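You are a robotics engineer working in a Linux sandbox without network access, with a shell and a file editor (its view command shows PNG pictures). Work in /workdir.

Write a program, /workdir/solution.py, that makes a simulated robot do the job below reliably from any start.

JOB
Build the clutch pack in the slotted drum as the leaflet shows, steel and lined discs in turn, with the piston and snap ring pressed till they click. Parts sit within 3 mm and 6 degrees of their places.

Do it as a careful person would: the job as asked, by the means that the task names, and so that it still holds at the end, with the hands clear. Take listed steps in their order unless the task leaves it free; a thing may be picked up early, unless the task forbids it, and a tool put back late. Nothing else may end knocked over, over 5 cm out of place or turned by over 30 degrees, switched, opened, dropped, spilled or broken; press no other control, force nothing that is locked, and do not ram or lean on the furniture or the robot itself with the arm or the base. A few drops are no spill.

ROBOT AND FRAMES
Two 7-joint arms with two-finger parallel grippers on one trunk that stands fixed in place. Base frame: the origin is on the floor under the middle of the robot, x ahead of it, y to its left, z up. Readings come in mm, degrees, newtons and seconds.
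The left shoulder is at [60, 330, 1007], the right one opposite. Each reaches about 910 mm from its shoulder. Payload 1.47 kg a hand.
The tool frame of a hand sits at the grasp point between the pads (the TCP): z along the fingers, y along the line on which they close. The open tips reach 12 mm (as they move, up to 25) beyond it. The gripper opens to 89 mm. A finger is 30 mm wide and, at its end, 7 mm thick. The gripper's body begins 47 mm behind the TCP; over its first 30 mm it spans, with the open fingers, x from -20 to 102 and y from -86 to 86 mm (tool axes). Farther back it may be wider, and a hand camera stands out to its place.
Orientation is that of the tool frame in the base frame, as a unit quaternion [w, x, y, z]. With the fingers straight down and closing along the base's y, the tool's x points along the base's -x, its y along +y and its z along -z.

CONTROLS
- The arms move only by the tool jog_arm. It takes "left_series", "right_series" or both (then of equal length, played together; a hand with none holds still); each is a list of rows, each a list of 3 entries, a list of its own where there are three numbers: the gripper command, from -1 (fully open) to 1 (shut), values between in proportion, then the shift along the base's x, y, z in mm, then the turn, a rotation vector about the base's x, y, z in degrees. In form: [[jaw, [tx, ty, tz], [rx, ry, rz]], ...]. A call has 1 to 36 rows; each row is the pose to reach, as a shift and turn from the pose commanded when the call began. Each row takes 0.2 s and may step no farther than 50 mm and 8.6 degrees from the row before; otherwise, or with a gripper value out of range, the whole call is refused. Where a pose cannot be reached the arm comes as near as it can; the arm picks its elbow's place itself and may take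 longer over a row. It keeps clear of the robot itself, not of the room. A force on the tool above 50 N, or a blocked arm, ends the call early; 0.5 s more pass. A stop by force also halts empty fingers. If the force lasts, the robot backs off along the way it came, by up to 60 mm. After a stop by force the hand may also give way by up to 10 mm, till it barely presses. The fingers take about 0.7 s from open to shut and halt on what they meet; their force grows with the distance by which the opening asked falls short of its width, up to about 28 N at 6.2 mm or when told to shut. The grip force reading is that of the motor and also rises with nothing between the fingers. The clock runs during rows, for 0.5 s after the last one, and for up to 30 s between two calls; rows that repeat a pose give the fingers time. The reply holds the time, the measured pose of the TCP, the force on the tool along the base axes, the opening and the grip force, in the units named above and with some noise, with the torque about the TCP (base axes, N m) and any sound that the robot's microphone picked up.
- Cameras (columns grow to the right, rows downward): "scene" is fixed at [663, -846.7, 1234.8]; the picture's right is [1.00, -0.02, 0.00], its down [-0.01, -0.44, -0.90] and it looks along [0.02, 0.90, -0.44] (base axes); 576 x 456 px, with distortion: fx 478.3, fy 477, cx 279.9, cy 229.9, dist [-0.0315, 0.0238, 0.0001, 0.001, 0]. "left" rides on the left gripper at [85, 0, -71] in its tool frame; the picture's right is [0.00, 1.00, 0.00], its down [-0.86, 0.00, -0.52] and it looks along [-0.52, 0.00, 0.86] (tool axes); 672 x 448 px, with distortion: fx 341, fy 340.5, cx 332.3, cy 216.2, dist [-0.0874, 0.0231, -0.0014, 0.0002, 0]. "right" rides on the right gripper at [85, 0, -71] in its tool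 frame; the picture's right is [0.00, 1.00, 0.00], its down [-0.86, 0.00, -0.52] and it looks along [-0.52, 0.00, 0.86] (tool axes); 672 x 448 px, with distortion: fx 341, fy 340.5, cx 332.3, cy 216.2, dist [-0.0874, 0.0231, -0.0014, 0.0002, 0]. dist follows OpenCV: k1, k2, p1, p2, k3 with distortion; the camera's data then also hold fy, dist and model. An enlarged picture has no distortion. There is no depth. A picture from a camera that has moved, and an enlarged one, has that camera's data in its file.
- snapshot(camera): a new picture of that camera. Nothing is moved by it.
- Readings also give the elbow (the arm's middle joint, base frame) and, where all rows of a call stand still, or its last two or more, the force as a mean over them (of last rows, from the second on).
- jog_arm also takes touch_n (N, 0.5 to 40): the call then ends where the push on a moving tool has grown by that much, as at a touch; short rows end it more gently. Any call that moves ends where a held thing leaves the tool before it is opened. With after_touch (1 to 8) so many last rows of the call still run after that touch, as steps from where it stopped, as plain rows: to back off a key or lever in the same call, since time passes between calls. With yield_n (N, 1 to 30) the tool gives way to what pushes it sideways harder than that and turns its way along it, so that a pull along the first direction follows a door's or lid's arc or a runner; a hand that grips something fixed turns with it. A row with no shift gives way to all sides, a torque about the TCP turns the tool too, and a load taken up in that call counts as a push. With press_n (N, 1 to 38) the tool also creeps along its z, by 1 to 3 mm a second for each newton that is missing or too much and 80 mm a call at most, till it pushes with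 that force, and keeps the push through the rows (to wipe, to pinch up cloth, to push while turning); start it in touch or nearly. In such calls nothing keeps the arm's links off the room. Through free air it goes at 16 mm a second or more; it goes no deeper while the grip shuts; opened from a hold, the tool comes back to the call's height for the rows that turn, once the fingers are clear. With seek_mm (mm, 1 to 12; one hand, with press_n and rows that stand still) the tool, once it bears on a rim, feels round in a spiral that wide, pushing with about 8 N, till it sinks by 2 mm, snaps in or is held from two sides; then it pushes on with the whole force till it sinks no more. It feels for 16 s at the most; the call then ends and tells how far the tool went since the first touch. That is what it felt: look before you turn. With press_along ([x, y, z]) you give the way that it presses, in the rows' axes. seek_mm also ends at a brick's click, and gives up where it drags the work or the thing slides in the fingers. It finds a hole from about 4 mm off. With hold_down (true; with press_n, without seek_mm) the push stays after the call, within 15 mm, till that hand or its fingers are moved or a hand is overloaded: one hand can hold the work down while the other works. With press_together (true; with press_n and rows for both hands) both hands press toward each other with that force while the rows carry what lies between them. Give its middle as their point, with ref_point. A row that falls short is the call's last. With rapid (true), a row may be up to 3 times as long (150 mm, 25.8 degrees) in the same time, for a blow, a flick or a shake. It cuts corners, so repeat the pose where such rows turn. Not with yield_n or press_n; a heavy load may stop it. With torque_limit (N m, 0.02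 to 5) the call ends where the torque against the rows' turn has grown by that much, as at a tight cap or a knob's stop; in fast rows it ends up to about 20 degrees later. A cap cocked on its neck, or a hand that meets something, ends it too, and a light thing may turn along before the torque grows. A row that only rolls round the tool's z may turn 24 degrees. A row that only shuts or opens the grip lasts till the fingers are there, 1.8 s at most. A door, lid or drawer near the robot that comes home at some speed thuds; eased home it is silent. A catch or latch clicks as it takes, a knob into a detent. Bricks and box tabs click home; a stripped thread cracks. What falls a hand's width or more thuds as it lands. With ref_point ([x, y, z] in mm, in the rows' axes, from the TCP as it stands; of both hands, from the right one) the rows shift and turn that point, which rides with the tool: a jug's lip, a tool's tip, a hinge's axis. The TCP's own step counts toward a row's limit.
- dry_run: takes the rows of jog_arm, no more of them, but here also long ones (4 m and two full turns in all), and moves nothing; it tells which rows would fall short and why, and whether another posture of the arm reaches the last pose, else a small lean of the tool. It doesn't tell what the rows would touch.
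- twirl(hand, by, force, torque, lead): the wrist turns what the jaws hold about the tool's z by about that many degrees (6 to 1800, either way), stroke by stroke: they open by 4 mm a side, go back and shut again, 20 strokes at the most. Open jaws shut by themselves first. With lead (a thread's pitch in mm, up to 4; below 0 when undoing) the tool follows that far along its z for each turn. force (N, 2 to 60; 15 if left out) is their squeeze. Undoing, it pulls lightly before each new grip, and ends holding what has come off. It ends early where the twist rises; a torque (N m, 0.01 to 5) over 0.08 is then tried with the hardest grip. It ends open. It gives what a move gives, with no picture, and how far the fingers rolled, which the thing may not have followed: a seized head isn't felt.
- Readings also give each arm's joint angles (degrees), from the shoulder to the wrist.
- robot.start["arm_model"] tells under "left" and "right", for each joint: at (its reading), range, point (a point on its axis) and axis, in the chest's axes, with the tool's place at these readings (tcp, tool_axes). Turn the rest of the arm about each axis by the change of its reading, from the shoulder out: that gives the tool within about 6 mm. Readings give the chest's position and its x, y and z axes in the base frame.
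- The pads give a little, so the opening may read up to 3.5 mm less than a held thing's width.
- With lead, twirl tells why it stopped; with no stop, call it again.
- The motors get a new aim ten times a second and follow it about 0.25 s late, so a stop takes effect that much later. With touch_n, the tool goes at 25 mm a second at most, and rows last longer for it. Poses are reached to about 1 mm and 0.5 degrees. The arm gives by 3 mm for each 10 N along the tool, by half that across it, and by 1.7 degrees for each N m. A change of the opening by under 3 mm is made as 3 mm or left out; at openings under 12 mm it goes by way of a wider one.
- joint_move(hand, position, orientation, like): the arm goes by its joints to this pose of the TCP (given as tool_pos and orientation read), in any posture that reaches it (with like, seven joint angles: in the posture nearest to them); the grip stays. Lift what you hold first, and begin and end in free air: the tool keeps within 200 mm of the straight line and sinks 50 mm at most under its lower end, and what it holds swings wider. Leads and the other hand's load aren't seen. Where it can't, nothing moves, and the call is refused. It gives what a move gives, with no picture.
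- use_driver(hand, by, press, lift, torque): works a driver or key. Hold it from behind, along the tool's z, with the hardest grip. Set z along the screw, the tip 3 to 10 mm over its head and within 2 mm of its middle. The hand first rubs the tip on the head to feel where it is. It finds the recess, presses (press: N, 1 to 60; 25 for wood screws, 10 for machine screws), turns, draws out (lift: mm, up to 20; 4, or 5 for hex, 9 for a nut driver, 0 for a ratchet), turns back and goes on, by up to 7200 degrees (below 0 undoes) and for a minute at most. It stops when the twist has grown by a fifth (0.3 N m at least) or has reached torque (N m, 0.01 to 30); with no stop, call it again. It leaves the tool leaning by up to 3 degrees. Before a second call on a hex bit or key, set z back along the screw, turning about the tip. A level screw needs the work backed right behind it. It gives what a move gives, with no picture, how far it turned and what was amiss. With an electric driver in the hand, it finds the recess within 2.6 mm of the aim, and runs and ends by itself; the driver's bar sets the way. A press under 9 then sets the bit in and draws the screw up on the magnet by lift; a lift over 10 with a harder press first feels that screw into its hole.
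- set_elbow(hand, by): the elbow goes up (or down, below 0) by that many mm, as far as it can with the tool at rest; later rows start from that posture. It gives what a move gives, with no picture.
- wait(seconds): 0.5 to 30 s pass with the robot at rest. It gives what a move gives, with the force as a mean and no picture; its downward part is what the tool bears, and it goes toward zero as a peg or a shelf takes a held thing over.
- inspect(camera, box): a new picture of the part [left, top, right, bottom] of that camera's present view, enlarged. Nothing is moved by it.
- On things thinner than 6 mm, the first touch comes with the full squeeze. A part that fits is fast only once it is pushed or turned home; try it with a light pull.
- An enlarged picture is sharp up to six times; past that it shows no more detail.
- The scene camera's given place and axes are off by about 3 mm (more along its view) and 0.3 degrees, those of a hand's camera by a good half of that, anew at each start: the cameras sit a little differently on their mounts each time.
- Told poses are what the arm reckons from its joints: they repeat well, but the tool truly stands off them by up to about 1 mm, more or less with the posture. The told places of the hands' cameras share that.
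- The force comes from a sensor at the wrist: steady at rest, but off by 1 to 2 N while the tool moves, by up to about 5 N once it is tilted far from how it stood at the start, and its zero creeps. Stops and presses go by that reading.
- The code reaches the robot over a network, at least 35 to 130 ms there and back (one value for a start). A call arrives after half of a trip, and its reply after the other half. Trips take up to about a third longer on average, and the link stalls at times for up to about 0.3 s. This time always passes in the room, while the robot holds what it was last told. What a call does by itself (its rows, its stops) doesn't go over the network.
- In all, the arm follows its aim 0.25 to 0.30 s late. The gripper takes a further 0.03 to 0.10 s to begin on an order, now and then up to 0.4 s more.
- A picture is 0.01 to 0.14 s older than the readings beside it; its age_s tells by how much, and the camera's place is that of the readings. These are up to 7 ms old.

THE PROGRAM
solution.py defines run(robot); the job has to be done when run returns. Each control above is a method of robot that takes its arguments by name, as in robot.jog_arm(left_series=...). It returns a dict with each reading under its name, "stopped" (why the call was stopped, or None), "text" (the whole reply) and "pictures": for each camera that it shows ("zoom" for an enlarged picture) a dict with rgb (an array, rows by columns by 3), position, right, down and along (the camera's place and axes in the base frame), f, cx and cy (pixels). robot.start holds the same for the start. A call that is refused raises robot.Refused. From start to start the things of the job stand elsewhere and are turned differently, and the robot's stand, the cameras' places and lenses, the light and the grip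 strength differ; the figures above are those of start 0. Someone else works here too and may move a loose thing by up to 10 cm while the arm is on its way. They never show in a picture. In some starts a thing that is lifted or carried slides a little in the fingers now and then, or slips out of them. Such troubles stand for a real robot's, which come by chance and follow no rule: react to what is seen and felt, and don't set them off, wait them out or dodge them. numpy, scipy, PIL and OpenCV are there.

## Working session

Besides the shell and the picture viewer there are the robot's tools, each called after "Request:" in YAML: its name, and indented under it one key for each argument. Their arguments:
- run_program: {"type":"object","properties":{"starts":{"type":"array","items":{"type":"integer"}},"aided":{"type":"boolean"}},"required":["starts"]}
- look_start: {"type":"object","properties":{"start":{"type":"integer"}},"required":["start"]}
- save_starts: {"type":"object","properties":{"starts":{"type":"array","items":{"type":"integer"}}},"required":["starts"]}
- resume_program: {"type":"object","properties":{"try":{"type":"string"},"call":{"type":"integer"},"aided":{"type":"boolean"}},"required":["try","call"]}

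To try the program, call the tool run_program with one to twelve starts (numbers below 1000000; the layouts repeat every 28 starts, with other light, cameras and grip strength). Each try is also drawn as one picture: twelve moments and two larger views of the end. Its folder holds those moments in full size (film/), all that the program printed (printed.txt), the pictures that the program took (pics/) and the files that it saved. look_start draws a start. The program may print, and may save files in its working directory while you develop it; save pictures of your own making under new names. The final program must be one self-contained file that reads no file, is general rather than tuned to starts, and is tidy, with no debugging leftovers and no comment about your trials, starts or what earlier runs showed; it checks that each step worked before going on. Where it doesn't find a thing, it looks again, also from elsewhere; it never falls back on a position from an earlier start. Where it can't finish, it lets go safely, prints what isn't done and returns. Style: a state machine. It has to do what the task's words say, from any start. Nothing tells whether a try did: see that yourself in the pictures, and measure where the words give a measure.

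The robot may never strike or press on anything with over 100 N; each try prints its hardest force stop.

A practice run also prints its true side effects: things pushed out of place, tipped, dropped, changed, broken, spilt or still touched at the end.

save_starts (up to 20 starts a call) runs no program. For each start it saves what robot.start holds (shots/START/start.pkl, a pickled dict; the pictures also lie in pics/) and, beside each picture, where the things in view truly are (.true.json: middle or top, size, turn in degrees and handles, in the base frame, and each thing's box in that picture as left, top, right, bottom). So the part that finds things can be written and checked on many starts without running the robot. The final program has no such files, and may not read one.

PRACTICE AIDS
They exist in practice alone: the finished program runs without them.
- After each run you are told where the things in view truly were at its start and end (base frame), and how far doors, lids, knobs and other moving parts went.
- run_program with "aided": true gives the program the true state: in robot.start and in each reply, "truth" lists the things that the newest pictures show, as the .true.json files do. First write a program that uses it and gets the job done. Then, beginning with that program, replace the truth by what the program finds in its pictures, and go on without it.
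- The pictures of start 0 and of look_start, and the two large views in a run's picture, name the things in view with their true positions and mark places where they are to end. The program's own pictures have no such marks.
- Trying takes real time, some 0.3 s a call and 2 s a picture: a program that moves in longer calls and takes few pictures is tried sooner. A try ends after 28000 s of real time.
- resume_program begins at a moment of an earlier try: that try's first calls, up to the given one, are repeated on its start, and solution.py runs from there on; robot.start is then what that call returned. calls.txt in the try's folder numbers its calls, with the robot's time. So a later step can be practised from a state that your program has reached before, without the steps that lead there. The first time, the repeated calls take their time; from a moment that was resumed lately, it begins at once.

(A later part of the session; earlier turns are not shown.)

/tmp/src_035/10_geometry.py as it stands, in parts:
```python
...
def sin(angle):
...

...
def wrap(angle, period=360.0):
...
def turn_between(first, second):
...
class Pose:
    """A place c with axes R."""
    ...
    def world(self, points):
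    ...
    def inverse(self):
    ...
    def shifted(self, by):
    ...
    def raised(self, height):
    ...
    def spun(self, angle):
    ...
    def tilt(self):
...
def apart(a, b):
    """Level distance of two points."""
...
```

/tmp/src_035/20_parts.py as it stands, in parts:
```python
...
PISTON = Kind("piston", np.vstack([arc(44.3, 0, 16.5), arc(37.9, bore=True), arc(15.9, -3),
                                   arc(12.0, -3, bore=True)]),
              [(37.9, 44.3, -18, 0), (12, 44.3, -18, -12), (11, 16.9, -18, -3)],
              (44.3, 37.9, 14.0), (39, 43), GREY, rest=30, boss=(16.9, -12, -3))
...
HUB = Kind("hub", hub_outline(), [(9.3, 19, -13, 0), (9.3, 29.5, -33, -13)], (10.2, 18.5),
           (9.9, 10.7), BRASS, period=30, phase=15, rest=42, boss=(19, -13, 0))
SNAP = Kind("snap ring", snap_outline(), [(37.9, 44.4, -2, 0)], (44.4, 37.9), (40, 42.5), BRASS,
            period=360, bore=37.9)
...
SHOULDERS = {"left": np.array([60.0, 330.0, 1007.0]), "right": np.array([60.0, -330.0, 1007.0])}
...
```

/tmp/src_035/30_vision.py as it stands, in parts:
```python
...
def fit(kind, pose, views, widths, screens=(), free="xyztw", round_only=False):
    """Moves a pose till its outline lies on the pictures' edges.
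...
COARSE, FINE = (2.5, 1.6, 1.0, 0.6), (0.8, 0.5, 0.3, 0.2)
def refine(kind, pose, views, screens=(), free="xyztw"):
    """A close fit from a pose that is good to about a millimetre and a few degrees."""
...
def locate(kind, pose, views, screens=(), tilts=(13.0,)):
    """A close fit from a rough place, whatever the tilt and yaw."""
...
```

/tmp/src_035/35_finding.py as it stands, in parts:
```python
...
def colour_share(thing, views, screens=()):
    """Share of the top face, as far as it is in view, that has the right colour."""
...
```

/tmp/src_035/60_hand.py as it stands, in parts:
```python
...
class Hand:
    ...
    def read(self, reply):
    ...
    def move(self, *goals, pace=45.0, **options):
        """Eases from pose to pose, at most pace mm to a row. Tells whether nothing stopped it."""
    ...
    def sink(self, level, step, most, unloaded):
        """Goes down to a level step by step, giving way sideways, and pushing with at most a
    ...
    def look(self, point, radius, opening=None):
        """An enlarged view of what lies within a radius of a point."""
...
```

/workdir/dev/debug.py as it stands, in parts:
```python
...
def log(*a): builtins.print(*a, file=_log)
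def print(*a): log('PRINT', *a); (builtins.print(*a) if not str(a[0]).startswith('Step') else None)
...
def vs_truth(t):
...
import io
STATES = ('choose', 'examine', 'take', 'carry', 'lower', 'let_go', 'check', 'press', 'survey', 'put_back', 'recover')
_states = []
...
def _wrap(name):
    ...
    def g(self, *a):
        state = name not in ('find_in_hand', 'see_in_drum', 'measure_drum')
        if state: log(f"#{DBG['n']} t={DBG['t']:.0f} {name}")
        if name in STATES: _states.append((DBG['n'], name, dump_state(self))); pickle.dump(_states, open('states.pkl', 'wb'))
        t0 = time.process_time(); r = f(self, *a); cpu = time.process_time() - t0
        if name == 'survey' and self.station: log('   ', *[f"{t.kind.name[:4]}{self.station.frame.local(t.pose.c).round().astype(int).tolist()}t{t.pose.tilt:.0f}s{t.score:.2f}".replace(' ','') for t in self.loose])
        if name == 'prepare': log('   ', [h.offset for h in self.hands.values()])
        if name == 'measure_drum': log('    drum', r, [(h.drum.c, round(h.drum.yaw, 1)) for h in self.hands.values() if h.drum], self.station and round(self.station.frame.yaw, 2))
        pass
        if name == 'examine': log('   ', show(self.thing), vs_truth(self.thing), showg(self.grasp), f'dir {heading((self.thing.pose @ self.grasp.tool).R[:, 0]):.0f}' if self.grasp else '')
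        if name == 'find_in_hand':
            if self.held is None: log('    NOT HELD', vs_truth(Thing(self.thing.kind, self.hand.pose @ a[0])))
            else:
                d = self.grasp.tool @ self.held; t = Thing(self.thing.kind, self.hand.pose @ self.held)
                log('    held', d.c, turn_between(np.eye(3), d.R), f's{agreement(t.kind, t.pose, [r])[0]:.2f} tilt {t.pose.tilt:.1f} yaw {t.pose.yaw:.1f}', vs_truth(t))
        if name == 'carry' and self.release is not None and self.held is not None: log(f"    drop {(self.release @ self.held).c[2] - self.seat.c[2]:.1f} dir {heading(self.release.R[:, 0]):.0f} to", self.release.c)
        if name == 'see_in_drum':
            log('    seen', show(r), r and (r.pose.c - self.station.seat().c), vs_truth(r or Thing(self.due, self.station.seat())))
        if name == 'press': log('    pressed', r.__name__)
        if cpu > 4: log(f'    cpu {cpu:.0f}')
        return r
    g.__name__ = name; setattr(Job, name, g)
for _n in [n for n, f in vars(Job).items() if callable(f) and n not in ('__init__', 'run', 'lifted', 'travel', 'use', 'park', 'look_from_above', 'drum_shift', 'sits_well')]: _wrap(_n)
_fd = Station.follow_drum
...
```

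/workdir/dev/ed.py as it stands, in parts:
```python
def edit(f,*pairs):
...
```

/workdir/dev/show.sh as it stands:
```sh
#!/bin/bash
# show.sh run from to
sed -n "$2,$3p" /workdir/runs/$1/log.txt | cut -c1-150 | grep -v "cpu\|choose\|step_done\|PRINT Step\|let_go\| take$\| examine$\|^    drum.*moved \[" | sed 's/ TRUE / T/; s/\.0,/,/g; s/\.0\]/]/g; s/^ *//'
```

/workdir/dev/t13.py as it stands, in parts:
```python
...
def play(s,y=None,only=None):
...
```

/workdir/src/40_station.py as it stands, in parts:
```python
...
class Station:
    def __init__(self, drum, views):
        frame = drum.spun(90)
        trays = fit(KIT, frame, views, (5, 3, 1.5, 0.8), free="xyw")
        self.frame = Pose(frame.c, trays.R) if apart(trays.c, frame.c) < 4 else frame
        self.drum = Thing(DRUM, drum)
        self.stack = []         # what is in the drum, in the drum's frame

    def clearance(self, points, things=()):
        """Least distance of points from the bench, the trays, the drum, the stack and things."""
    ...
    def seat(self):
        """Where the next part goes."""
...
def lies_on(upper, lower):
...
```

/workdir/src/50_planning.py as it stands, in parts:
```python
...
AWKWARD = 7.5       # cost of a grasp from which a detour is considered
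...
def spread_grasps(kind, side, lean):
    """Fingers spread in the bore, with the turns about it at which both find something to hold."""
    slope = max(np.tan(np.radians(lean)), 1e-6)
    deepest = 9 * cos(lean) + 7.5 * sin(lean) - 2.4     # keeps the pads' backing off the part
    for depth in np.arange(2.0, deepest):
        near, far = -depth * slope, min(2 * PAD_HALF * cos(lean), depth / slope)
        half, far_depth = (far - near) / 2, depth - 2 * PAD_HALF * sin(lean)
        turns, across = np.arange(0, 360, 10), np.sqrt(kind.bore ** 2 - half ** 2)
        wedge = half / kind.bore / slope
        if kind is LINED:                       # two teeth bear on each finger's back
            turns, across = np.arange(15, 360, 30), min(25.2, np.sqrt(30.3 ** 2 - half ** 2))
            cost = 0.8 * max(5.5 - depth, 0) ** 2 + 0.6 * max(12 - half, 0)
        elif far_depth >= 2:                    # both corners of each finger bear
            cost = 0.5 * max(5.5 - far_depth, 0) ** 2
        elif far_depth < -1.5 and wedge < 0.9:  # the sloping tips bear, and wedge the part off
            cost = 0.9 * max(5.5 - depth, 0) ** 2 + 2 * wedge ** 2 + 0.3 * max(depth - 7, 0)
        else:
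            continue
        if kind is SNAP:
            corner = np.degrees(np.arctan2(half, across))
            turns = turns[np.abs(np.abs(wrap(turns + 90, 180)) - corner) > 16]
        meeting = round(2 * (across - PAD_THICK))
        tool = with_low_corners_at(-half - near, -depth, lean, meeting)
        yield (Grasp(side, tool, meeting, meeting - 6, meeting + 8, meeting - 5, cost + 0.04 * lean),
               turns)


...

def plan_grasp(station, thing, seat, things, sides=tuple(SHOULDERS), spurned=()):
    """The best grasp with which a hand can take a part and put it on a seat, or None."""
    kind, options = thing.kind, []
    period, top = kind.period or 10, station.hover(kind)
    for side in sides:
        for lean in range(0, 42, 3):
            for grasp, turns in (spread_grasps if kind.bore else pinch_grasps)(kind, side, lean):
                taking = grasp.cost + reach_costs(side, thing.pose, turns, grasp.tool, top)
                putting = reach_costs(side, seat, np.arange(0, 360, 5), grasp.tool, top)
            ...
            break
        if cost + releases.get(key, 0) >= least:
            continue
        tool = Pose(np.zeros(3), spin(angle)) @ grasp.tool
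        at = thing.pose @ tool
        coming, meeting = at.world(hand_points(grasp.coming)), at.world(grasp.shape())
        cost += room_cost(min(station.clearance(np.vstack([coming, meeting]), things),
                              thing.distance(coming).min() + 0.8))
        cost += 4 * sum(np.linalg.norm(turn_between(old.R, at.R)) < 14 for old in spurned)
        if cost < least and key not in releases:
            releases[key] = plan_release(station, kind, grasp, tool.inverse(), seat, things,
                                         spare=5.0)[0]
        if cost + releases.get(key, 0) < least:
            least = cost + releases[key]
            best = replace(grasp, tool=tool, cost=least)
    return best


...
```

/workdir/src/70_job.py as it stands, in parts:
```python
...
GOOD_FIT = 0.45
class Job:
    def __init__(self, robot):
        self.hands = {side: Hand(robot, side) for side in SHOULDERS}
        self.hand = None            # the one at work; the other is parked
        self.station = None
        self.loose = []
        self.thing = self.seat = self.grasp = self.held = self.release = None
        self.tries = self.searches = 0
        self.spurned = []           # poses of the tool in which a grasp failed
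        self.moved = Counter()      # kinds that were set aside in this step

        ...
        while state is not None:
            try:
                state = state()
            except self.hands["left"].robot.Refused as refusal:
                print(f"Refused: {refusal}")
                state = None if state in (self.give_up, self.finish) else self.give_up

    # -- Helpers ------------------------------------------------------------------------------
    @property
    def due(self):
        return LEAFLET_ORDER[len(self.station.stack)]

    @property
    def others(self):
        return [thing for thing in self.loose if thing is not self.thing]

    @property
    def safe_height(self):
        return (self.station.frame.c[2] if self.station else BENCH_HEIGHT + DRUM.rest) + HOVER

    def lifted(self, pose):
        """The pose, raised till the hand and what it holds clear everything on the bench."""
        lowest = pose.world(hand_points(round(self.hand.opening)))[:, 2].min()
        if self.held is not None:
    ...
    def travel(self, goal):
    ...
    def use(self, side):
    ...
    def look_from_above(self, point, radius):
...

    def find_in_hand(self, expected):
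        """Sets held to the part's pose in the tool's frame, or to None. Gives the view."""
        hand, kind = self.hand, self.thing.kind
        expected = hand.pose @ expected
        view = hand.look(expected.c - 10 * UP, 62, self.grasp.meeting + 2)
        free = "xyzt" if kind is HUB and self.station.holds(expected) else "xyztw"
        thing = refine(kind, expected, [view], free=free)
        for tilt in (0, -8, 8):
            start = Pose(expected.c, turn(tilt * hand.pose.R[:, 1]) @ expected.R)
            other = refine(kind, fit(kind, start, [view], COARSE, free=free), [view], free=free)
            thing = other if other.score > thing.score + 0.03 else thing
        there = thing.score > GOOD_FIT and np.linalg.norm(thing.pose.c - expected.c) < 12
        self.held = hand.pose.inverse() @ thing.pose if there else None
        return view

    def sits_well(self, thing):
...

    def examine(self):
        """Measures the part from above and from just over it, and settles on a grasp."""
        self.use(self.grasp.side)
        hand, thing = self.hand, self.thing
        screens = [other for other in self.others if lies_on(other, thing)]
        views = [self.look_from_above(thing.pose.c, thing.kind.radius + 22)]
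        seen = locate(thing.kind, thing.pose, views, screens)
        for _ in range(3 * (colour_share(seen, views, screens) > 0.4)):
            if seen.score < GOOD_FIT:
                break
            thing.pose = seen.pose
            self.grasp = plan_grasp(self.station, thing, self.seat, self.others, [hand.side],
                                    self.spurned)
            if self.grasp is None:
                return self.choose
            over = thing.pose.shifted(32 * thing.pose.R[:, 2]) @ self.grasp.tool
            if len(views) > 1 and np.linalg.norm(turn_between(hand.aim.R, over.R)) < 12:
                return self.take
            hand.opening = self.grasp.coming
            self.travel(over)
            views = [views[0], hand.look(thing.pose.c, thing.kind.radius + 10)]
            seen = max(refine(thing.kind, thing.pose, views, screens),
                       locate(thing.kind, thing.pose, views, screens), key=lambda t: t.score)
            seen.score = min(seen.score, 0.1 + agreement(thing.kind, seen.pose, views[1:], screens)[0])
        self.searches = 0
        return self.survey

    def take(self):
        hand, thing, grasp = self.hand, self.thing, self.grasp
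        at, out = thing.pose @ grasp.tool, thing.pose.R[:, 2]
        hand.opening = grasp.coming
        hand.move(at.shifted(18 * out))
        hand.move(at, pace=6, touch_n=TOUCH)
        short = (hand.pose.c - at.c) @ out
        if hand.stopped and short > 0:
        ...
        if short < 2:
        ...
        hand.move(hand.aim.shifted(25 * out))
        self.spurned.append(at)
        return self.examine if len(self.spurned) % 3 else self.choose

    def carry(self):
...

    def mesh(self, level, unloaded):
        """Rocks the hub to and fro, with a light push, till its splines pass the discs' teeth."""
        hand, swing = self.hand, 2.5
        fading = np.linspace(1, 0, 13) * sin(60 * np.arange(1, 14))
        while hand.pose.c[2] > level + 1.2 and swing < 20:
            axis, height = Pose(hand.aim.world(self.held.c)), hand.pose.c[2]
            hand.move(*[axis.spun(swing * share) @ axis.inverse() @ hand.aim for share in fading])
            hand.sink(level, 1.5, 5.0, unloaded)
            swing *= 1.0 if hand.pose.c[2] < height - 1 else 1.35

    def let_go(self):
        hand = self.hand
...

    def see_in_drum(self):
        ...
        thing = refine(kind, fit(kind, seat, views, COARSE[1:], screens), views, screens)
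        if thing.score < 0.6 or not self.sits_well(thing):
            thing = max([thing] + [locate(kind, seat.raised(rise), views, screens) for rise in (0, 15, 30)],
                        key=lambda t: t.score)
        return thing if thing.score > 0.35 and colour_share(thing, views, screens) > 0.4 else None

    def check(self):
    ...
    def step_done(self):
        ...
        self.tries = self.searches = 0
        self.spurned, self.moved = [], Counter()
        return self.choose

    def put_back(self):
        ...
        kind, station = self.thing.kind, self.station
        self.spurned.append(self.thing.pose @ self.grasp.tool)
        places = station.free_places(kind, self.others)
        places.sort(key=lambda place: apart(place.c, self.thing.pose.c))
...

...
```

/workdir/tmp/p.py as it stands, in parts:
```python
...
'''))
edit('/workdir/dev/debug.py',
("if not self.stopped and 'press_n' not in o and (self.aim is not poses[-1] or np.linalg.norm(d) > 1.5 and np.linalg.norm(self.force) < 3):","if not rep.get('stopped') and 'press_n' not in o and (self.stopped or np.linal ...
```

View /workdir/tmp/m.png

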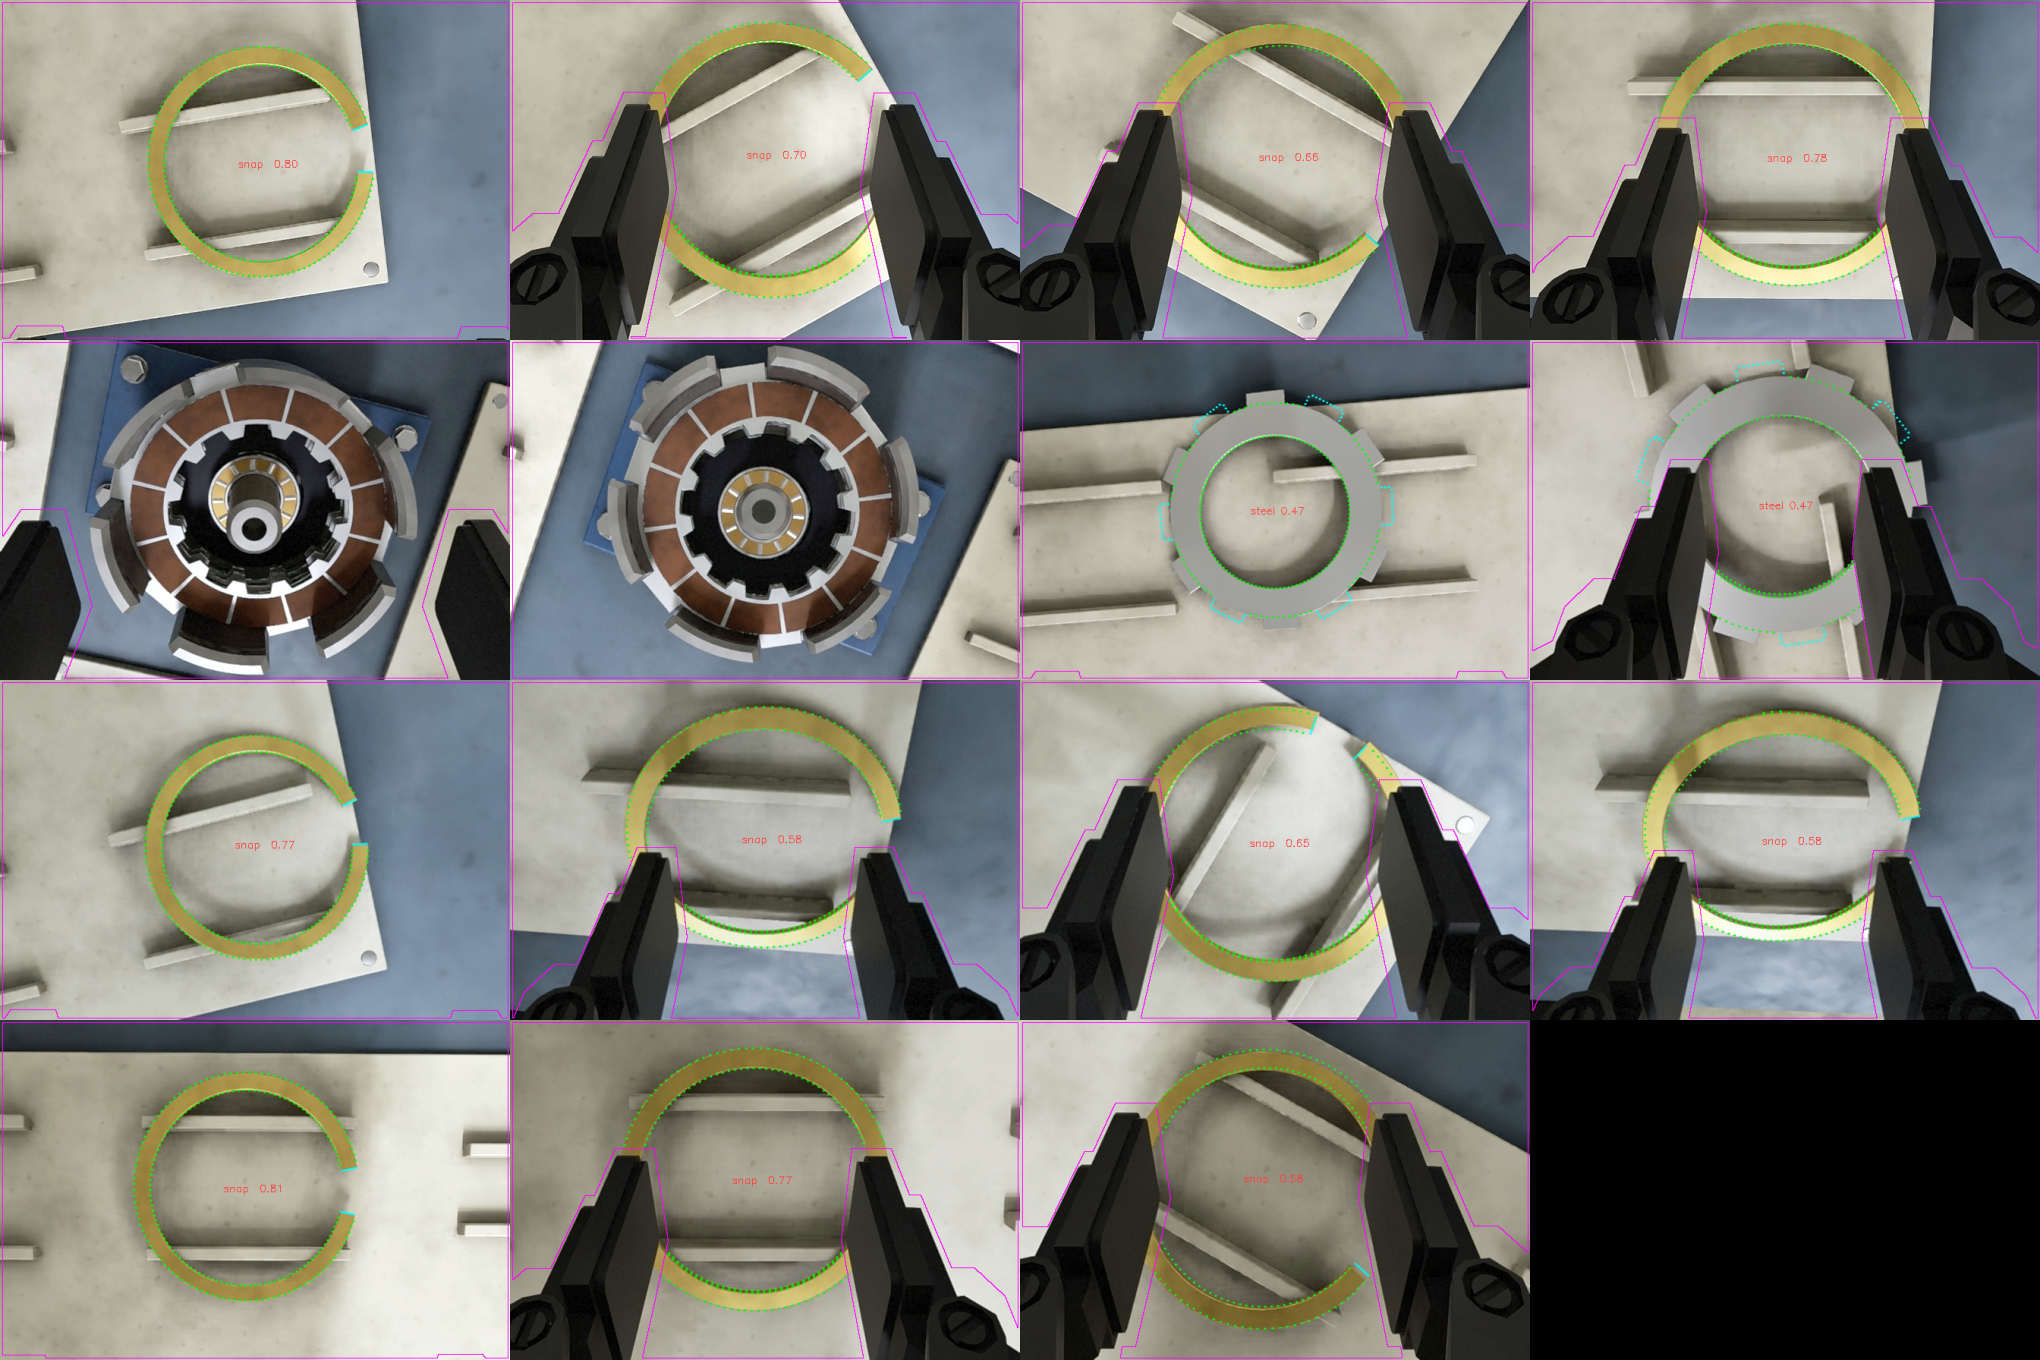

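```bash
cd /workdir && cat > dev/sum.py <<'E'
import sys,glob,re
import numpy as np
for d in sorted(glob.glob(f'/workdir/runs/{sys.argv[1]}_start*'),key=lambda d:int(d.split('start')[1])):
    L=open(d+'/log.txt').read().split('\n'); out=[]; kind='';step=0; last=None; st=''
    for l in L:
        m=re.match(r'#(\d+) t=(\d+) (\w+)',l)
        if m:
            n,st=m[1],m[3]
            if st in('survey','put_back','recover','give_up','nudge'): out.append(f'{st}#{n}')
            if st=='carry' and last=='lower': out.append(f'RELOWER#{n}')
            if st=='choose' and last in('check','examine','take','approach'): out.append(f'{last}>choose#{n}')
            if st=='examine' and last=='take': out.append(f'RETAKE#{n}')
            if st=='choose' and last=='let_go': out.append(f'aside:{kind}')
            if st=='mesh': t0=int(m[2])
            if last=='mesh': out.append(f'mesh{int(m[2])-t0}s')
            last=st
        m=re.match(r'    (\w+).*lean (\d+) depth (\d+)',l)
        if m: kind=m[1]; g=f'{m[2]}/{m[3]}'; prev=None
        if 'Step' in l: step=int(l.split()[2][:-1])
        m=re.match(r'    held \[(.*?)\] \[(.*?)\]',l)
        if m:
            v=np.array((m[1]+' '+m[2]).split(),float)
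            dv=v-(prev if prev is not None else 0)
            if np.linalg.norm(dv[:3])>(2.8 if prev is None else 2) or np.linalg.norm(dv[3:])>4: out.append(f"{'off' if prev is None else 'SLID'}:{kind}{g}#{n}{np.round(dv).astype(int).tolist()}".replace(' ',''))
            prev=v
        if 'NOT HELD' in l: out.append(f'NOTHELD:{kind}{g}#{n}')
        if 'pressed' in l and 'step_done' not in l: out.append(f'NOCLICK#{n}')
        if 'Traceback' in l or 'Refused' in l: out.append('CRASH')
        if 'thud' in l: out.append(f'thud#{n}')
    print(d.split('/')[-1],f'steps {step}',' '.join(out[1:])[:600])
E
python3 dev/sum.py 036; python3 dev/sum.py 035 | cut -c1-300; for s in 1 13; do n=$(grep -n " mesh" runs/036_start$s/log.txt | head -1| cut -d: -f1); bash dev/show.sh 036_start$s $((n-8)) $((n+42)) | cut -c1-100; done
```

```text
036_start1 steps 14 survey#466 survey#490 mesh48s
036_start2 steps 14 off:steel27/5#268[-1,0,3,-2,0,0] mesh0s
036_start3 steps 14 off:steel27/5#193[-1,0,3,-1,1,0] off:steel27/5#271[-1,0,3,-1,1,0] off:steel27/5#410[-1,1,3,-1,0,0] mesh52s check>choose#604 off:snap33/3#608[-3,1,-5,-10,0,3] RETAKE#616 off:snap21/3#620[1,0,3,2,2,0]
036_start5 steps 13 off:spring15/10#118[-2,0,-3,1,2,0] aside:thrust off:steel27/5#283[-1,1,3,-2,2,0] survey#416 mesh22s survey#587 survey#613 survey#639 survey#665 survey#691 survey#717 NOTHELD:snap21/7#741 RETAKE#749 survey#757 survey#784 survey#811 survey#837 survey#864 survey#890 survey#916 survey#942 give_up#960
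036_start7 steps 14 survey#405 mesh65s
036_start8 steps 14 aside:piston survey#285 survey#311 off:steel36/5#408[-2,0,2,-1,0,0] survey#478 aside:hub mesh0s
036_start9 steps 9 survey#420 survey#443 survey#466 survey#488 survey#511 survey#533 survey#556 survey#578 survey#601 survey#623 survey#646 survey#668 survey#691 survey#713 give_up#732
036_start10 steps 13 off:thrust18/6#151[2,1,1,-2,5,0] off:steel27/5#344[0,0,3,-1,0,0] mesh59s survey#595 survey#617 survey#639 survey#662 survey#686 survey#710 survey#734 survey#758 survey#782 survey#806 survey#830 survey#852 survey#874 survey#896 give_up#916
036_start11 steps 14 off:thrust9/7#150[-2,0,-1,-4,1,0] survey#406 mesh83s NOTHELD:snap24/4#628 RETAKE#636 survey#638 aside:snap survey#677 survey#701 survey#726 survey#750 survey#774 survey#796 NOTHELD:snap39/5#821 RETAKE#829 survey#831
036_start12 steps 14 SLID:thrust9/7#168[1,0,2,-1,1,4] off:steel27/5#285[-2,1,3,-2,1,0] aside:hub mesh44s aside:snap off:snap36/5#621[0,-1,2,0,0,0]
036_start13 steps 14 survey#415 off:steel27/5#437[-1,0,3,-1,0,0] mesh51s
035_start0 steps 14 off:thrust9/7#158[-2,2,-2,1,-6,-1] put_back#351 aside:steel put_back#364 aside:steel put_back#379 aside:steel put_back#395 aside:steel SLID:hub21/12#560[1,0,-3,0,-3,0] mesh16s aside:snap
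035_start1 steps 1 check>choose#144 survey#144 aside:hub survey#177 aside:hub survey#210 aside:hub survey#243 aside:hub survey#276 aside:hub survey#310 aside:hub survey#343 give_up#361
035_start4 steps 14 put_back#287 aside:steel survey#426 survey#474 aside:hub mesh12s
035_start5 steps 11 off:spring15/10#120[-2,0,-3,1,3,0] off:thrust15/6#152[0,0,1,3,-4,1] survey#402 off:backin12/9#489[-2,0,-8,-4,22,0] NOTHELD:backin12/9#494 recover#496 survey#501 aside:hub survey#534 aside:hub survey#567 aside:hub survey#601 aside:hub survey#634 aside:hub survey#667 aside:hub surv
035_start6 steps 14 put_back#275 aside:steel survey#284 put_back#313 aside:steel mesh4s
035_start9 steps 1 check>choose#151 survey#151 aside:hub survey#184 aside:hub survey#217 aside:hub survey#250 aside:hub survey#284 aside:hub survey#317 aside:hub survey#350 give_up#368
#550 r touch_n 743.7 49.5 875.3 F 0.0 0.6 -4.6 w 38.0 g 28.1 
#556 r 744.0 49.5 870.9 F 0.8 0.3 -3.2 w 38.0 g 27.7 
#557 r 744.7 49.8 870.6 F 0.0 0.3 -4.5 w 38.0 g 27.5 
#571 r 744.5 49.3 849.8 F -0.3 0.3 -1.1 w 38.0 g 27.5 
#572 r 744.3 49.2 849.8 F 1.7 2.0 1.7 w 38.0 g 28.0 
#573 r 744.6 49.4 849.6 F 1.0 1.4 2.4 w 38.0 g 27.3 
#576 r 744.8 49.5 849.3 F -1.8 -0.5 2.6 w 38.0 g 28.0 
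#577 r 744.7 49.5 849.3 F 0.3 1.0 2.0 w 38.0 g 27.9 
#577 t=785 mesh
#583 r 744.7 49.6 849.2 F 0.0 0.6 2.5 w 38.0 g 27.2 
#585 r 744.7 49.6 849.2 F 0.3 1.2 2.3 w 38.0 g 27.8 
#594 r 744.7 49.6 849.2 F 0.3 0.6 2.7 w 38.0 g 27.8 
#609 r 745.4 49.4 846.2 F -1.0 0.0 -3.3 w 38.0 g 27.1 
#610 r 745.3 49.5 846.2 F 0.4 -0.3 -2.2 w 38.0 g 27.4 
#611 r 744.9 49.4 846.2 F 0.3 0.7 -0.1 w 38.0 g 27.9 
#612 r 744.9 49.4 846.2 F 0.5 1.5 0.7 w 38.0 g 27.7 
#613 r 744.9 49.4 846.1 F -0.4 0.6 1.7 w 38.0 g 27.7 
#617 r 744.9 49.3 846.1 F -0.1 0.4 -0.4 w 43.2 g 0.0 
#617 ASTRAY False [-0.3 -0.2  2.5] [-0.  -0.   0.4] stretch 630 [27.4, 61, 5.8, 50.2, -12.9, 49.9, 2
#618 t=836 check
#619 r 745.3 49.4 868.3 F -0.2 0.3 -0.5 w 88.8 g 0.0 
seen hub [745.1  49.4 830.5] t0.2 y-78.7 s0.71 [-0.3  0.1 -0.5] T[745, 50, 814] t0 y56 err [ 0.1 -0.
snap r [ 617.  -322.8  761.9] t6.7 y-90.6 s0.76 T[617, -322, 760] t7 y-91 err [ 0.  -0.9  0.9] r lea
#628 r touch_n 619.7 -318.1 783.0 F -0.3 0.5 -0.7 w 54.7 g 0.1 
#629 r 619.6 -318.0 782.9 F 0.0 0.4 -0.8 w 69.2 g 0.0 
held [ 0.8 -0.6  0.8] [-1.  -0.8  0.4] s0.73 tilt 7.2 yaw -90.3 T[616, -323, 791] t6 y-91 err [ 0.5 
#631 t=858 carry
held [ 0.6 -0.5  2.6] [0.4 0.3 0.3] s0.87 tilt 1.9 yaw -92.4 T[745, 50, 842] t2 y-93 err [ 0.5 -0.7 
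drop 7.0 dir 37 to [748.6  51.6 848.1]
#633 t=864 lower
#638 r 748.4 51.8 847.7 F -0.3 0.2 -0.6 w 55.9 g 0.0 
#639 t=870 check
#640 r 748.3 51.8 866.1 F -0.3 0.2 -0.8 w 88.8 g 0.1 
seen snap r [745.5  49.5 824.7] t0.9 y-92.2 s0.78 [0.  0.5 2.5] T[745, 51, 823] t0 y-93 err [ 0.5 -1
#643 t=873 press
#645 r touch_n 722.6 10.4 855.0 F -0.2 0.9 -0.9 w 0.0 g 22.2 
#647 l touch_n 762.5 90.7 853.9 F 0.5 0.0 0.4 w 0.0 g 23.1 
#648 r 722.6 10.4 855.1 F -0.2 0.6 -0.8 w 0.0 g 22.8 
#649 l 762.5 90.5 853.0 F 0.4 0.0 0.5 w 0.0 g 22.8 
#650 r 722.5 10.3 853.9 F -0.2 0.7 -0.6 w 0.0 g 22.4 
#547 r 748.4 -49.4 856.5 F -0.6 -0.2 -4.5 w 37.6 g 27.8 
#548 r 748.2 -49.4 853.9 F -0.3 -0.8 -4.2 w 37.6 g 28.1 
#550 r 748.4 -49.5 852.7 F -1.1 -1.0 -0.4 w 37.6 g 27.6 
#551 r 748.3 -49.5 852.4 F 2.0 0.3 0.7 w 37.6 g 27.2 
#552 r 748.5 -49.2 852.3 F -1.2 -0.9 2.2 w 37.6 g 27.4 
#554 r 748.4 -49.2 852.3 F 3.4 0.8 0.3 w 37.6 g 27.8 
#555 r 748.4 -49.2 852.2 F 0.7 -1.1 2.2 w 37.6 g 27.9 
#556 r 748.5 -49.2 852.2 F -1.0 -1.0 2.6 w 37.6 g 27.6 
#556 t=783 mesh
#558 r 748.3 -49.6 847.4 F -1.1 -0.7 -4.3 w 37.2 g 27.2 
#559 r 748.3 -49.6 847.3 F -1.5 -0.9 -2.2 w 37.2 g 27.8 
#560 r 748.2 -49.6 847.3 F 1.3 -1.2 0.0 w 37.2 g 27.1 
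#561 r 748.2 -49.5 847.3 F 0.4 -1.2 1.4 w 37.2 g 26.6 
#562 r 748.3 -49.6 847.3 F 0.3 -0.8 2.0 w 37.2 g 27.5 
#564 r 748.3 -49.6 847.2 F -1.9 -0.7 3.8 w 37.2 g 27.6 
#565 r 748.3 -49.6 847.2 F 0.5 -0.4 2.5 w 37.2 g 27.6 
#568 r 748.3 -49.5 847.1 F -1.6 -0.4 3.2 w 37.2 g 26.9 
#569 r 748.3 -49.5 847.1 F 0.3 -0.5 2.7 w 37.2 g 28.0 
#574 r 748.6 -49.5 847.0 F -2.0 -1.6 3.4 w 37.2 g 27.1 
#575 r 748.6 -49.5 847.0 F 0.3 -0.2 2.8 w 37.2 g 27.3 
#577 r 748.6 -49.5 847.0 F -1.9 -1.5 3.4 w 37.2 g 26.4 
#579 r 748.8 -49.2 847.0 F -0.2 -0.6 3.1 w 37.2 g 26.6 
#585 r 748.8 -49.1 847.0 F 0.6 0.1 2.7 w 37.2 g 27.4 
#587 r 748.8 -49.1 847.0 F -4.3 -1.8 4.2 w 37.2 g 26.9 
#588 r 748.8 -49.1 847.0 F 0.5 -0.1 3.0 w 37.2 g 26.9 
#591 r 749.1 -49.3 844.6 F -0.6 -0.4 -3.0 w 37.2 g 27.2 
#592 r 749.1 -49.3 844.6 F -1.3 -0.7 -1.4 w 37.2 g 26.9 
#594 r 749.1 -49.3 844.5 F -1.5 -0.8 0.8 w 37.2 g 26.8 
#595 r 748.9 -49.2 844.5 F 0.4 -1.1 1.0 w 37.2 g 26.6 
#596 r 749.0 -49.2 844.5 F -0.1 -1.1 2.2 w 37.2 g 26.7 
#600 r 749.0 -49.1 844.6 F -0.3 -0.5 -0.5 w 42.9 g 0.1 
#601 t=837 check
#602 r 748.5 -49.2 866.8 F -0.3 -0.5 -0.4 w 88.5 g 0.0 
seen hub [744.9 -49.9 829.9] t0.7 y-78.8 s0.68 [-0.2  0.2 -0.3] T[745, -50, 814] t0 y116 err [-0.3  
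snap r [ 623.4 -465.4  763.8] t1.6 y-87.7 s0.80 T[624, -466, 763] t0 y-88 err [-0.6  0.6 -0.2] r lea
#611 r touch_n 622.3 -464.6 781.5 F -0.8 -0.9 -0.3 w 51.7 g 0.1 
#612 r 622.4 -464.6 781.3 F -0.9 -0.8 -0.6 w 65.4 g 0.2 
held [-0.6 -0.3  1.9] [-1.1  2.   0. ] s0.71 tilt 1.0 yaw -87.8 T[623, -464, 793] t1 y-88 err [ 0.2 
#614 t=854 carry
held [-1.2 -0.4  2.1] [-1.3  1.6  0. ] s0.85 tilt 0.5 yaw -92.5 T[745, -48, 848] t0 y-92 err [ 0.1 -
drop 12.0 dir -2 to [743.5 -50.8 849.5]
#616 t=860 lower
```

```bash
cd /workdir && s=3; n=$(grep -n "Step 13" runs/036_start$s/log.txt | cut -d: -f1); bash dev/show.sh 036_start$s $n $((n+52)) | cut -c1-140; grep -h "seen snap" runs/036*/log.txt | cut -c1-130; grep -h -B3 "lower" runs/036*/log.txt | grep drop | awk '{print $2}' | sort -n | uniq -c | tr '\n' ';'
```

```text
snap r [ 616.7 -443.8  766.1] t15.0 y-87.5 s0.75 T[617, -444, 763] t10 y-89 err [-0.   0.1  2.2] r lean 33 depth 5 w60 cost 4.0 dir -27
#591 r touch_n 611.6 -439.9 786.1 F 0.5 -0.4 1.3 w 53.7 g 0.0 
#592 r 612.3 -440.2 786.9 F 2.9 -0.8 2.8 w 67.2 g 0.0 
held [-0.4 -0.7  1. ] [-3.9  0.4 -0. ] s0.79 tilt 11.5 yaw -87.9 T[615, -443, 791] t9 y-89 err [ 1.3 -0.1  2.9]
#594 t=811 carry
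held [ 0.  -0.4  0.4] [-5.3 -0.3 -0.3] s0.86 tilt 1.4 yaw -90.1 T[746, -51, 842] t2 y-90 err [-0.2  0.7  3.2]
drop 8.0 dir -32 to [742.4 -48.8 851.8]
#596 t=817 lower
#598 r touch_n 742.9 -48.6 851.8 F 0.5 -0.4 0.8 w 67.2 g 0.0 
#599 r 742.9 -48.6 851.8 F 0.5 -0.5 1.1 w 55.2 g 0.0 
#600 t=823 check
#601 r 742.6 -48.8 869.7 F 0.5 -0.5 0.9 w 88.8 g 0.1 
seen snap r [744.4 -50.4 827.6] t5.0 y-89.5 s0.75 [-0.3 -0.5  3.8] T[745, -50, 823] t0 y-90 err [-0.5 -0.4  3.6]
snap r [744.1 -50.2 827.5] t5.9 y-88.8 s0.75 T[745, -50, 823] t0 y-90 err [-0.8 -0.2  3.5] r lean 33 depth 3 w61 cost 9.0 dir 32
#610 r touch_n 741.9 -50.2 849.2 F 0.7 -0.8 0.7 w 54.9 g 0.0 
#611 r 742.7 -51.1 848.9 F 2.6 -2.0 0.0 w 68.4 g 0.1 
held [-2.6  0.9 -4.9] [-9.5 -0.1  2.8] s0.55 tilt 3.7 yaw -86.0 T[744, -48, 825] t4 y-88 err [ 2.2  1.3 24.5]
#614 r touch_n 742.8 -50.4 850.8 F 0.8 -0.5 1.2 w 68.7 g 0.0 
#615 r 742.7 -50.3 850.6 F 0.6 -0.5 0.7 w 54.9 g 0.0 
snap r [745.  -50.2 826.3] t0.7 y-88.7 s0.75 T[745, -50, 823] t0 y-88 err [-0.1 -0.2  2.3] r lean 21 depth 3 w61 cost 9.3 dir 41
#623 r 748.1 -47.5 847.6 F 1.1 0.6 0.8 w 68.4 g 0.0 
held [ 0.7 -0.3  2.8] [ 2.2  1.8 -0.5] s0.81 tilt 2.0 yaw -89.4 T[745, -51, 853] t2 y-89 err [0.3 0.7 2.8]
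#625 t=856 carry
held [ 0.4 -0.2  2.4] [2.  1.8 0.6] s0.86 tilt 0.1 yaw -88.8 T[745, -49, 841] t0 y-89 err [-0.1 -0.3  2.8]
drop 7.0 dir 40 to [748.2 -47.1 849.7]
#627 t=857 lower
#629 r touch_n 748.5 -46.7 850.2 F 0.3 -0.3 0.8 w 69.3 g 0.1 
#632 r 748.4 -46.5 849.1 F 0.4 -0.1 1.0 w 55.5 g 0.1 
#633 t=864 check
#634 r 748.4 -46.9 866.0 F 0.5 -0.1 0.9 w 88.5 g 0.0 
seen snap r [744.8 -50.2 826.5] t0.7 y-91.4 s0.81 [ 0.  -0.   2.7] T[745, -50, 823] t0 y-91 err [-0.2 -0.2  2.5]
#637 t=868 press
#639 r touch_n 724.2 -89.1 857.1 F 0.5 -0.4 1.0 w 0.0 g 19.6 
#641 l touch_n 762.3 -10.8 854.5 F 0.2 -0.4 0.0 w 0.0 g 22.3 
#642 r 724.3 -89.0 855.9 F 0.6 -0.3 1.1 w 0.0 g 19.7 
#643 l 762.4 -10.9 853.8 F 0.2 -0.5 0.0 w 0.0 g 22.9 
#645 r 724.4 -89.1 854.9 F 0.7 -0.2 1.2 w 0.0 g 20.3 
#646 l 762.3 -11.0 852.1 F 0.2 -0.3 0.3 w 0.0 g 22.3 
    seen snap r [745.5  49.5 824.7] t0.9 y-92.2 s0.78 [0.  0.5 2.5] TRUE [745.0, 51.0, 823.0] t0 y-93 err [ 0.5 -1.5  0.7]
    seen snap r [746.1 -50.4 826.5] t1.3 y-90.8 s0.66 [-0.2 -0.4  3.4] TRUE [745.0, -50.0, 823.0] t0 y-91 err [ 1.1 -0.4  2.5]
    seen snap r [745.7 -50.4 825.7] t2.1 y-91.5 s0.74 [ 0.2 -0.7  3.8] TRUE [745.0, -50.0, 823.0] t0 y-91 err [ 0.7 -0.3  1.7]
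    seen snap r [745.4 -50.6 824.2] t2.3 y-93.4 s0.74 [ 0.5 -0.5  2.8] TRUE [745.0, -50.0, 823.0] t0 y-93 err [ 0.4 -0.6  0.2]
    seen snap r [745.2 -49.5 824.9] t0.6 y-89.1 s0.83 [-0.2  0.1  3.1] TRUE [745.0, -50.0, 823.0] t0 y-89 err [0.3 0.5 0.9]
    seen snap r [744.4 -50.4 827.6] t5.0 y-89.5 s0.75 [-0.3 -0.5  3.8] TRUE [745.0, -50.0, 823.0] t0 y-90 err [-0.5 -0.4  3.6]
    seen snap r [744.8 -50.2 826.5] t0.7 y-91.4 s0.81 [ 0.  -0.   2.7] TRUE [745.0, -50.0, 823.0] t0 y-91 err [-0.2 -0.2  2.5]
    seen snap r [744.2 -49.1 825.4] t2.1 y-90.6 s0.69 [0.1 0.2 2.9] TRUE [745.0, -50.0, 823.0] t0 y-91 err [-0.9  0.9  1.4]
    seen snap r [ 745.7 -150.3  824.4] t0.4 y-90.2 s0.84 [0.6 0.  2.8] TRUE [745.0, -150.0, 823.0] t0 y-90 err [ 0.7 -0.3  0.4]
     26 0.0;      3 2.0;      7 3.0;     27 4.0;     18 5.0;     15 6.0;     11 7.0;     23 8.0;     12 10.0;      1 12.0;      2 14.0;      1 16.0;      1 29.0;      6 33.0;      1 34.0;
```

```bash
cd /workdir && python3 - <<'E'
import sys; sys.path.insert(0,'dev')
from ed import edit
s=open('src/70_job.py').read()
a=s.index('    def examine'); b=s.index('    def take')
s=s[:a]+'''    def examine(self):
        """Finds the part again, from above and from the side, and settles on a grasp."""
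        self.use(self.grasp.side)
        thing, radius = self.thing, self.thing.kind.radius + 22
        views = [self.look_from_above(thing.pose.c, radius), self.look_aslant(thing.pose.c, radius)]
        seen = locate(thing.kind, thing.pose, views, self.screens)
        if seen.score < GOOD_FIT or colour_share(seen, views, self.screens) < 0.4:
            self.searches = 0
            return self.survey
        thing.pose, bearable = seen.pose, max(AWKWARD, self.grasp.cost + 2)
        self.grasp = plan_grasp(self.station, thing, self.seat, self.others, [self.hand.side])
        return self.approach if self.grasp and self.grasp.cost < bearable else self.choose

    def approach(self):
        """Measures the part once more, with the fingers just over it."""
        hand, thing, kind = self.hand, self.thing, self.thing.kind
        hand.opening = self.grasp.coming
        self.travel(thing.pose.shifted(32 * thing.pose.R[:, 2]) @ self.grasp.tool)
        views = [hand.look(thing.pose.c, kind.radius + 10)]
        pose = fit(kind, thing.pose, views, COARSE[1:], self.screens, "xy")
        seen = refine(kind, pose, views, self.screens, "xyzw")
        if seen.score < 0.35 or np.linalg.norm(seen.pose.c - thing.pose.c) > 5:
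            return self.choose
        thing.pose = seen.pose
        return self.take

'''+s[b:]
a=s.index('    def mesh'); b=s.index('    def let_go')
s=s[:a]+'''    def mesh(self, level, unloaded):
        """Rocks the hub to and fro, with a light push, till its splines pass the discs' teeth."""
        hand, swing = self.hand, 4.0
        phases = sin(np.arange(45, 721, 45))
        while hand.pose.c[2] > level + 1.2 and swing < 20:
            axis, height = Pose(hand.aim.world(self.held.c)), hand.pose.c[2]
            hand.play([axis.spun(swing * share) @ axis.inverse() @ hand.aim for share in phases])
            hand.sink(level, 2.5, 6.0, unloaded)
            swing *= 1.0 if hand.pose.c[2] < height - 1 else 1.4

'''+s[b:]
open('src/70_job.py','w').write(s)
edit('70_job.py',
('''    @property
    def safe_height''','''    @property
    def screens(self):
        """What may hide some of the part at hand."""
        return [self.station.drum, *[thing for thing in self.others if lies_on(thing, self.thing)
                                     or thing.kind in (PISTON, HUB)]]

    @property
    def safe_height'''),
('''    def find_in_hand''','''    def look_aslant(self, point, radius):
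        """A second view, after the one from above, which tells height and tilt."""
        inwards = np.sign(point[1] - SHOULDERS[self.hand.side][1])
        self.hand.move(self.hand.aim @ Pose([-15, 100 * inwards, -7]))
        return self.hand.look(point, radius)

    def find_in_hand'''),
('''        self.spurned = []           # poses of the tool in which a grasp failed
''',''),
('''        self.spurned.append(at)
        return self.examine if len(self.spurned) % 3 else self.choose
''','''        self.station.spurned.append(at)
        return self.choose
'''),
('''        self.spurned, self.moved = [], Counter()
''','''        self.station.spurned, self.moved = [], Counter()
'''),
('''        self.spurned.append(self.thing.pose @ self.grasp.tool)
''','''        station.spurned.append(self.thing.pose @ self.grasp.tool)
'''),
('''        if thing.score < 0.6 or not self.sits_well(thing):
            thing = max([thing] + [locate(kind, seat.raised(rise), views, screens) for rise in (0, 15, 30)],
                        key=lambda t: t.score)
''','''        if thing.score < 0.6 or not self.sits_well(thing):
            views = [views[1], self.look_aslant(seat.c, 60)]
            fits = [locate(kind, seat.raised(rise), views, screens) for rise in (0, 15, 30)]
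            thing = max(refine(kind, thing.pose, views, screens), *fits, key=lambda t: t.score)
'''))
edit('40_station.py',('''        self.stack = []         # what is in the drum, in the drum's frame
''','''        self.stack = []         # what is in the drum, in the drum's frame
        self.spurned = []       # poses of the tool in which a grasp has failed
'''))
edit('50_planning.py',(', spurned=()):','):'),
('''        cost += 4 * sum(np.linalg.norm(turn_between(old.R, at.R)) < 14 for old in spurned)
''','''        cost += 4 * sum(apart(old.c, at.c) < 30 and np.linalg.norm(turn_between(old.R, at.R)) < 14
                        for old in station.spurned)
'''),
('''            corner = np.degrees(np.arctan2(half, across))
            turns = turns[np.abs(np.abs(wrap(turns + 90, 180)) - corner) > 16]
''','''            from_gap = np.abs(wrap(turns + 90, 180)) - np.degrees(np.arctan2(half, across))
            turns = turns[np.abs(from_gap) > 20]
'''))
edit('/workdir/dev/debug.py',
("'examine', 'take',","'examine', 'approach', 'take',"),
("'look_from_above', ","'look_from_above', 'look_aslant', "),
("        t0 = time.process_time(); r = f(self, *a)","        before = self.thing and self.thing.pose\n        t0 = time.process_time(); r = f(self, *a)"),
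("        if name == 'find_in_hand':","        if name == 'approach': log('    close', self.thing.kind.name[:4], self.thing.pose.c - before.c, round(self.thing.pose.yaw - before.yaw, 1), vs_truth(self.thing).split('err')[-1])\n        if name == 'find_in_hand':"))
E
cat > tmp/a.py <<'E'
exec(open('/workdir/dev/t13.py').read())
for s in (1,2,3,4,5,6,7,8,9,10,11,12,13): play(s,only=[SNAP])
E
python3 tmp/a.py; bash dev/build.sh
```

```text
1|y49 5s|sna r0 d2 h0 c8->[-125 -410]|sna r30 d5 h7 c4
2|y-49 0s|sna r39 d5 h7 c5
3|y-50 0s|sna r33 d5 h7 c4
4|y-50 0s|sna r27 d5 h7 c5
5|y1 0s|sna r27 d5 h7 c3
6|y-50 0s|sna r36 d5 h7 c4
7|y-49 0s|sna r27 d5 h7 c3
8|y-149 0s|sna r3 d6 h8 c2
9|y-49 0s|sna r27 d5 h7 c3
10|y-50 4s|sna r36 d5 h7 c6->[-125 -410]|sna r30 d5 h7 c4
11|y-50 5s|sna r0 d2 h0 c7->[  10 -280]|sna r30 d5 h7 c4
12|y-50 0s|sna r27 d5 h7 c5
13|y-50 0s|sna r30 d5 h7 c4
1590 /workdir/solution.py
```

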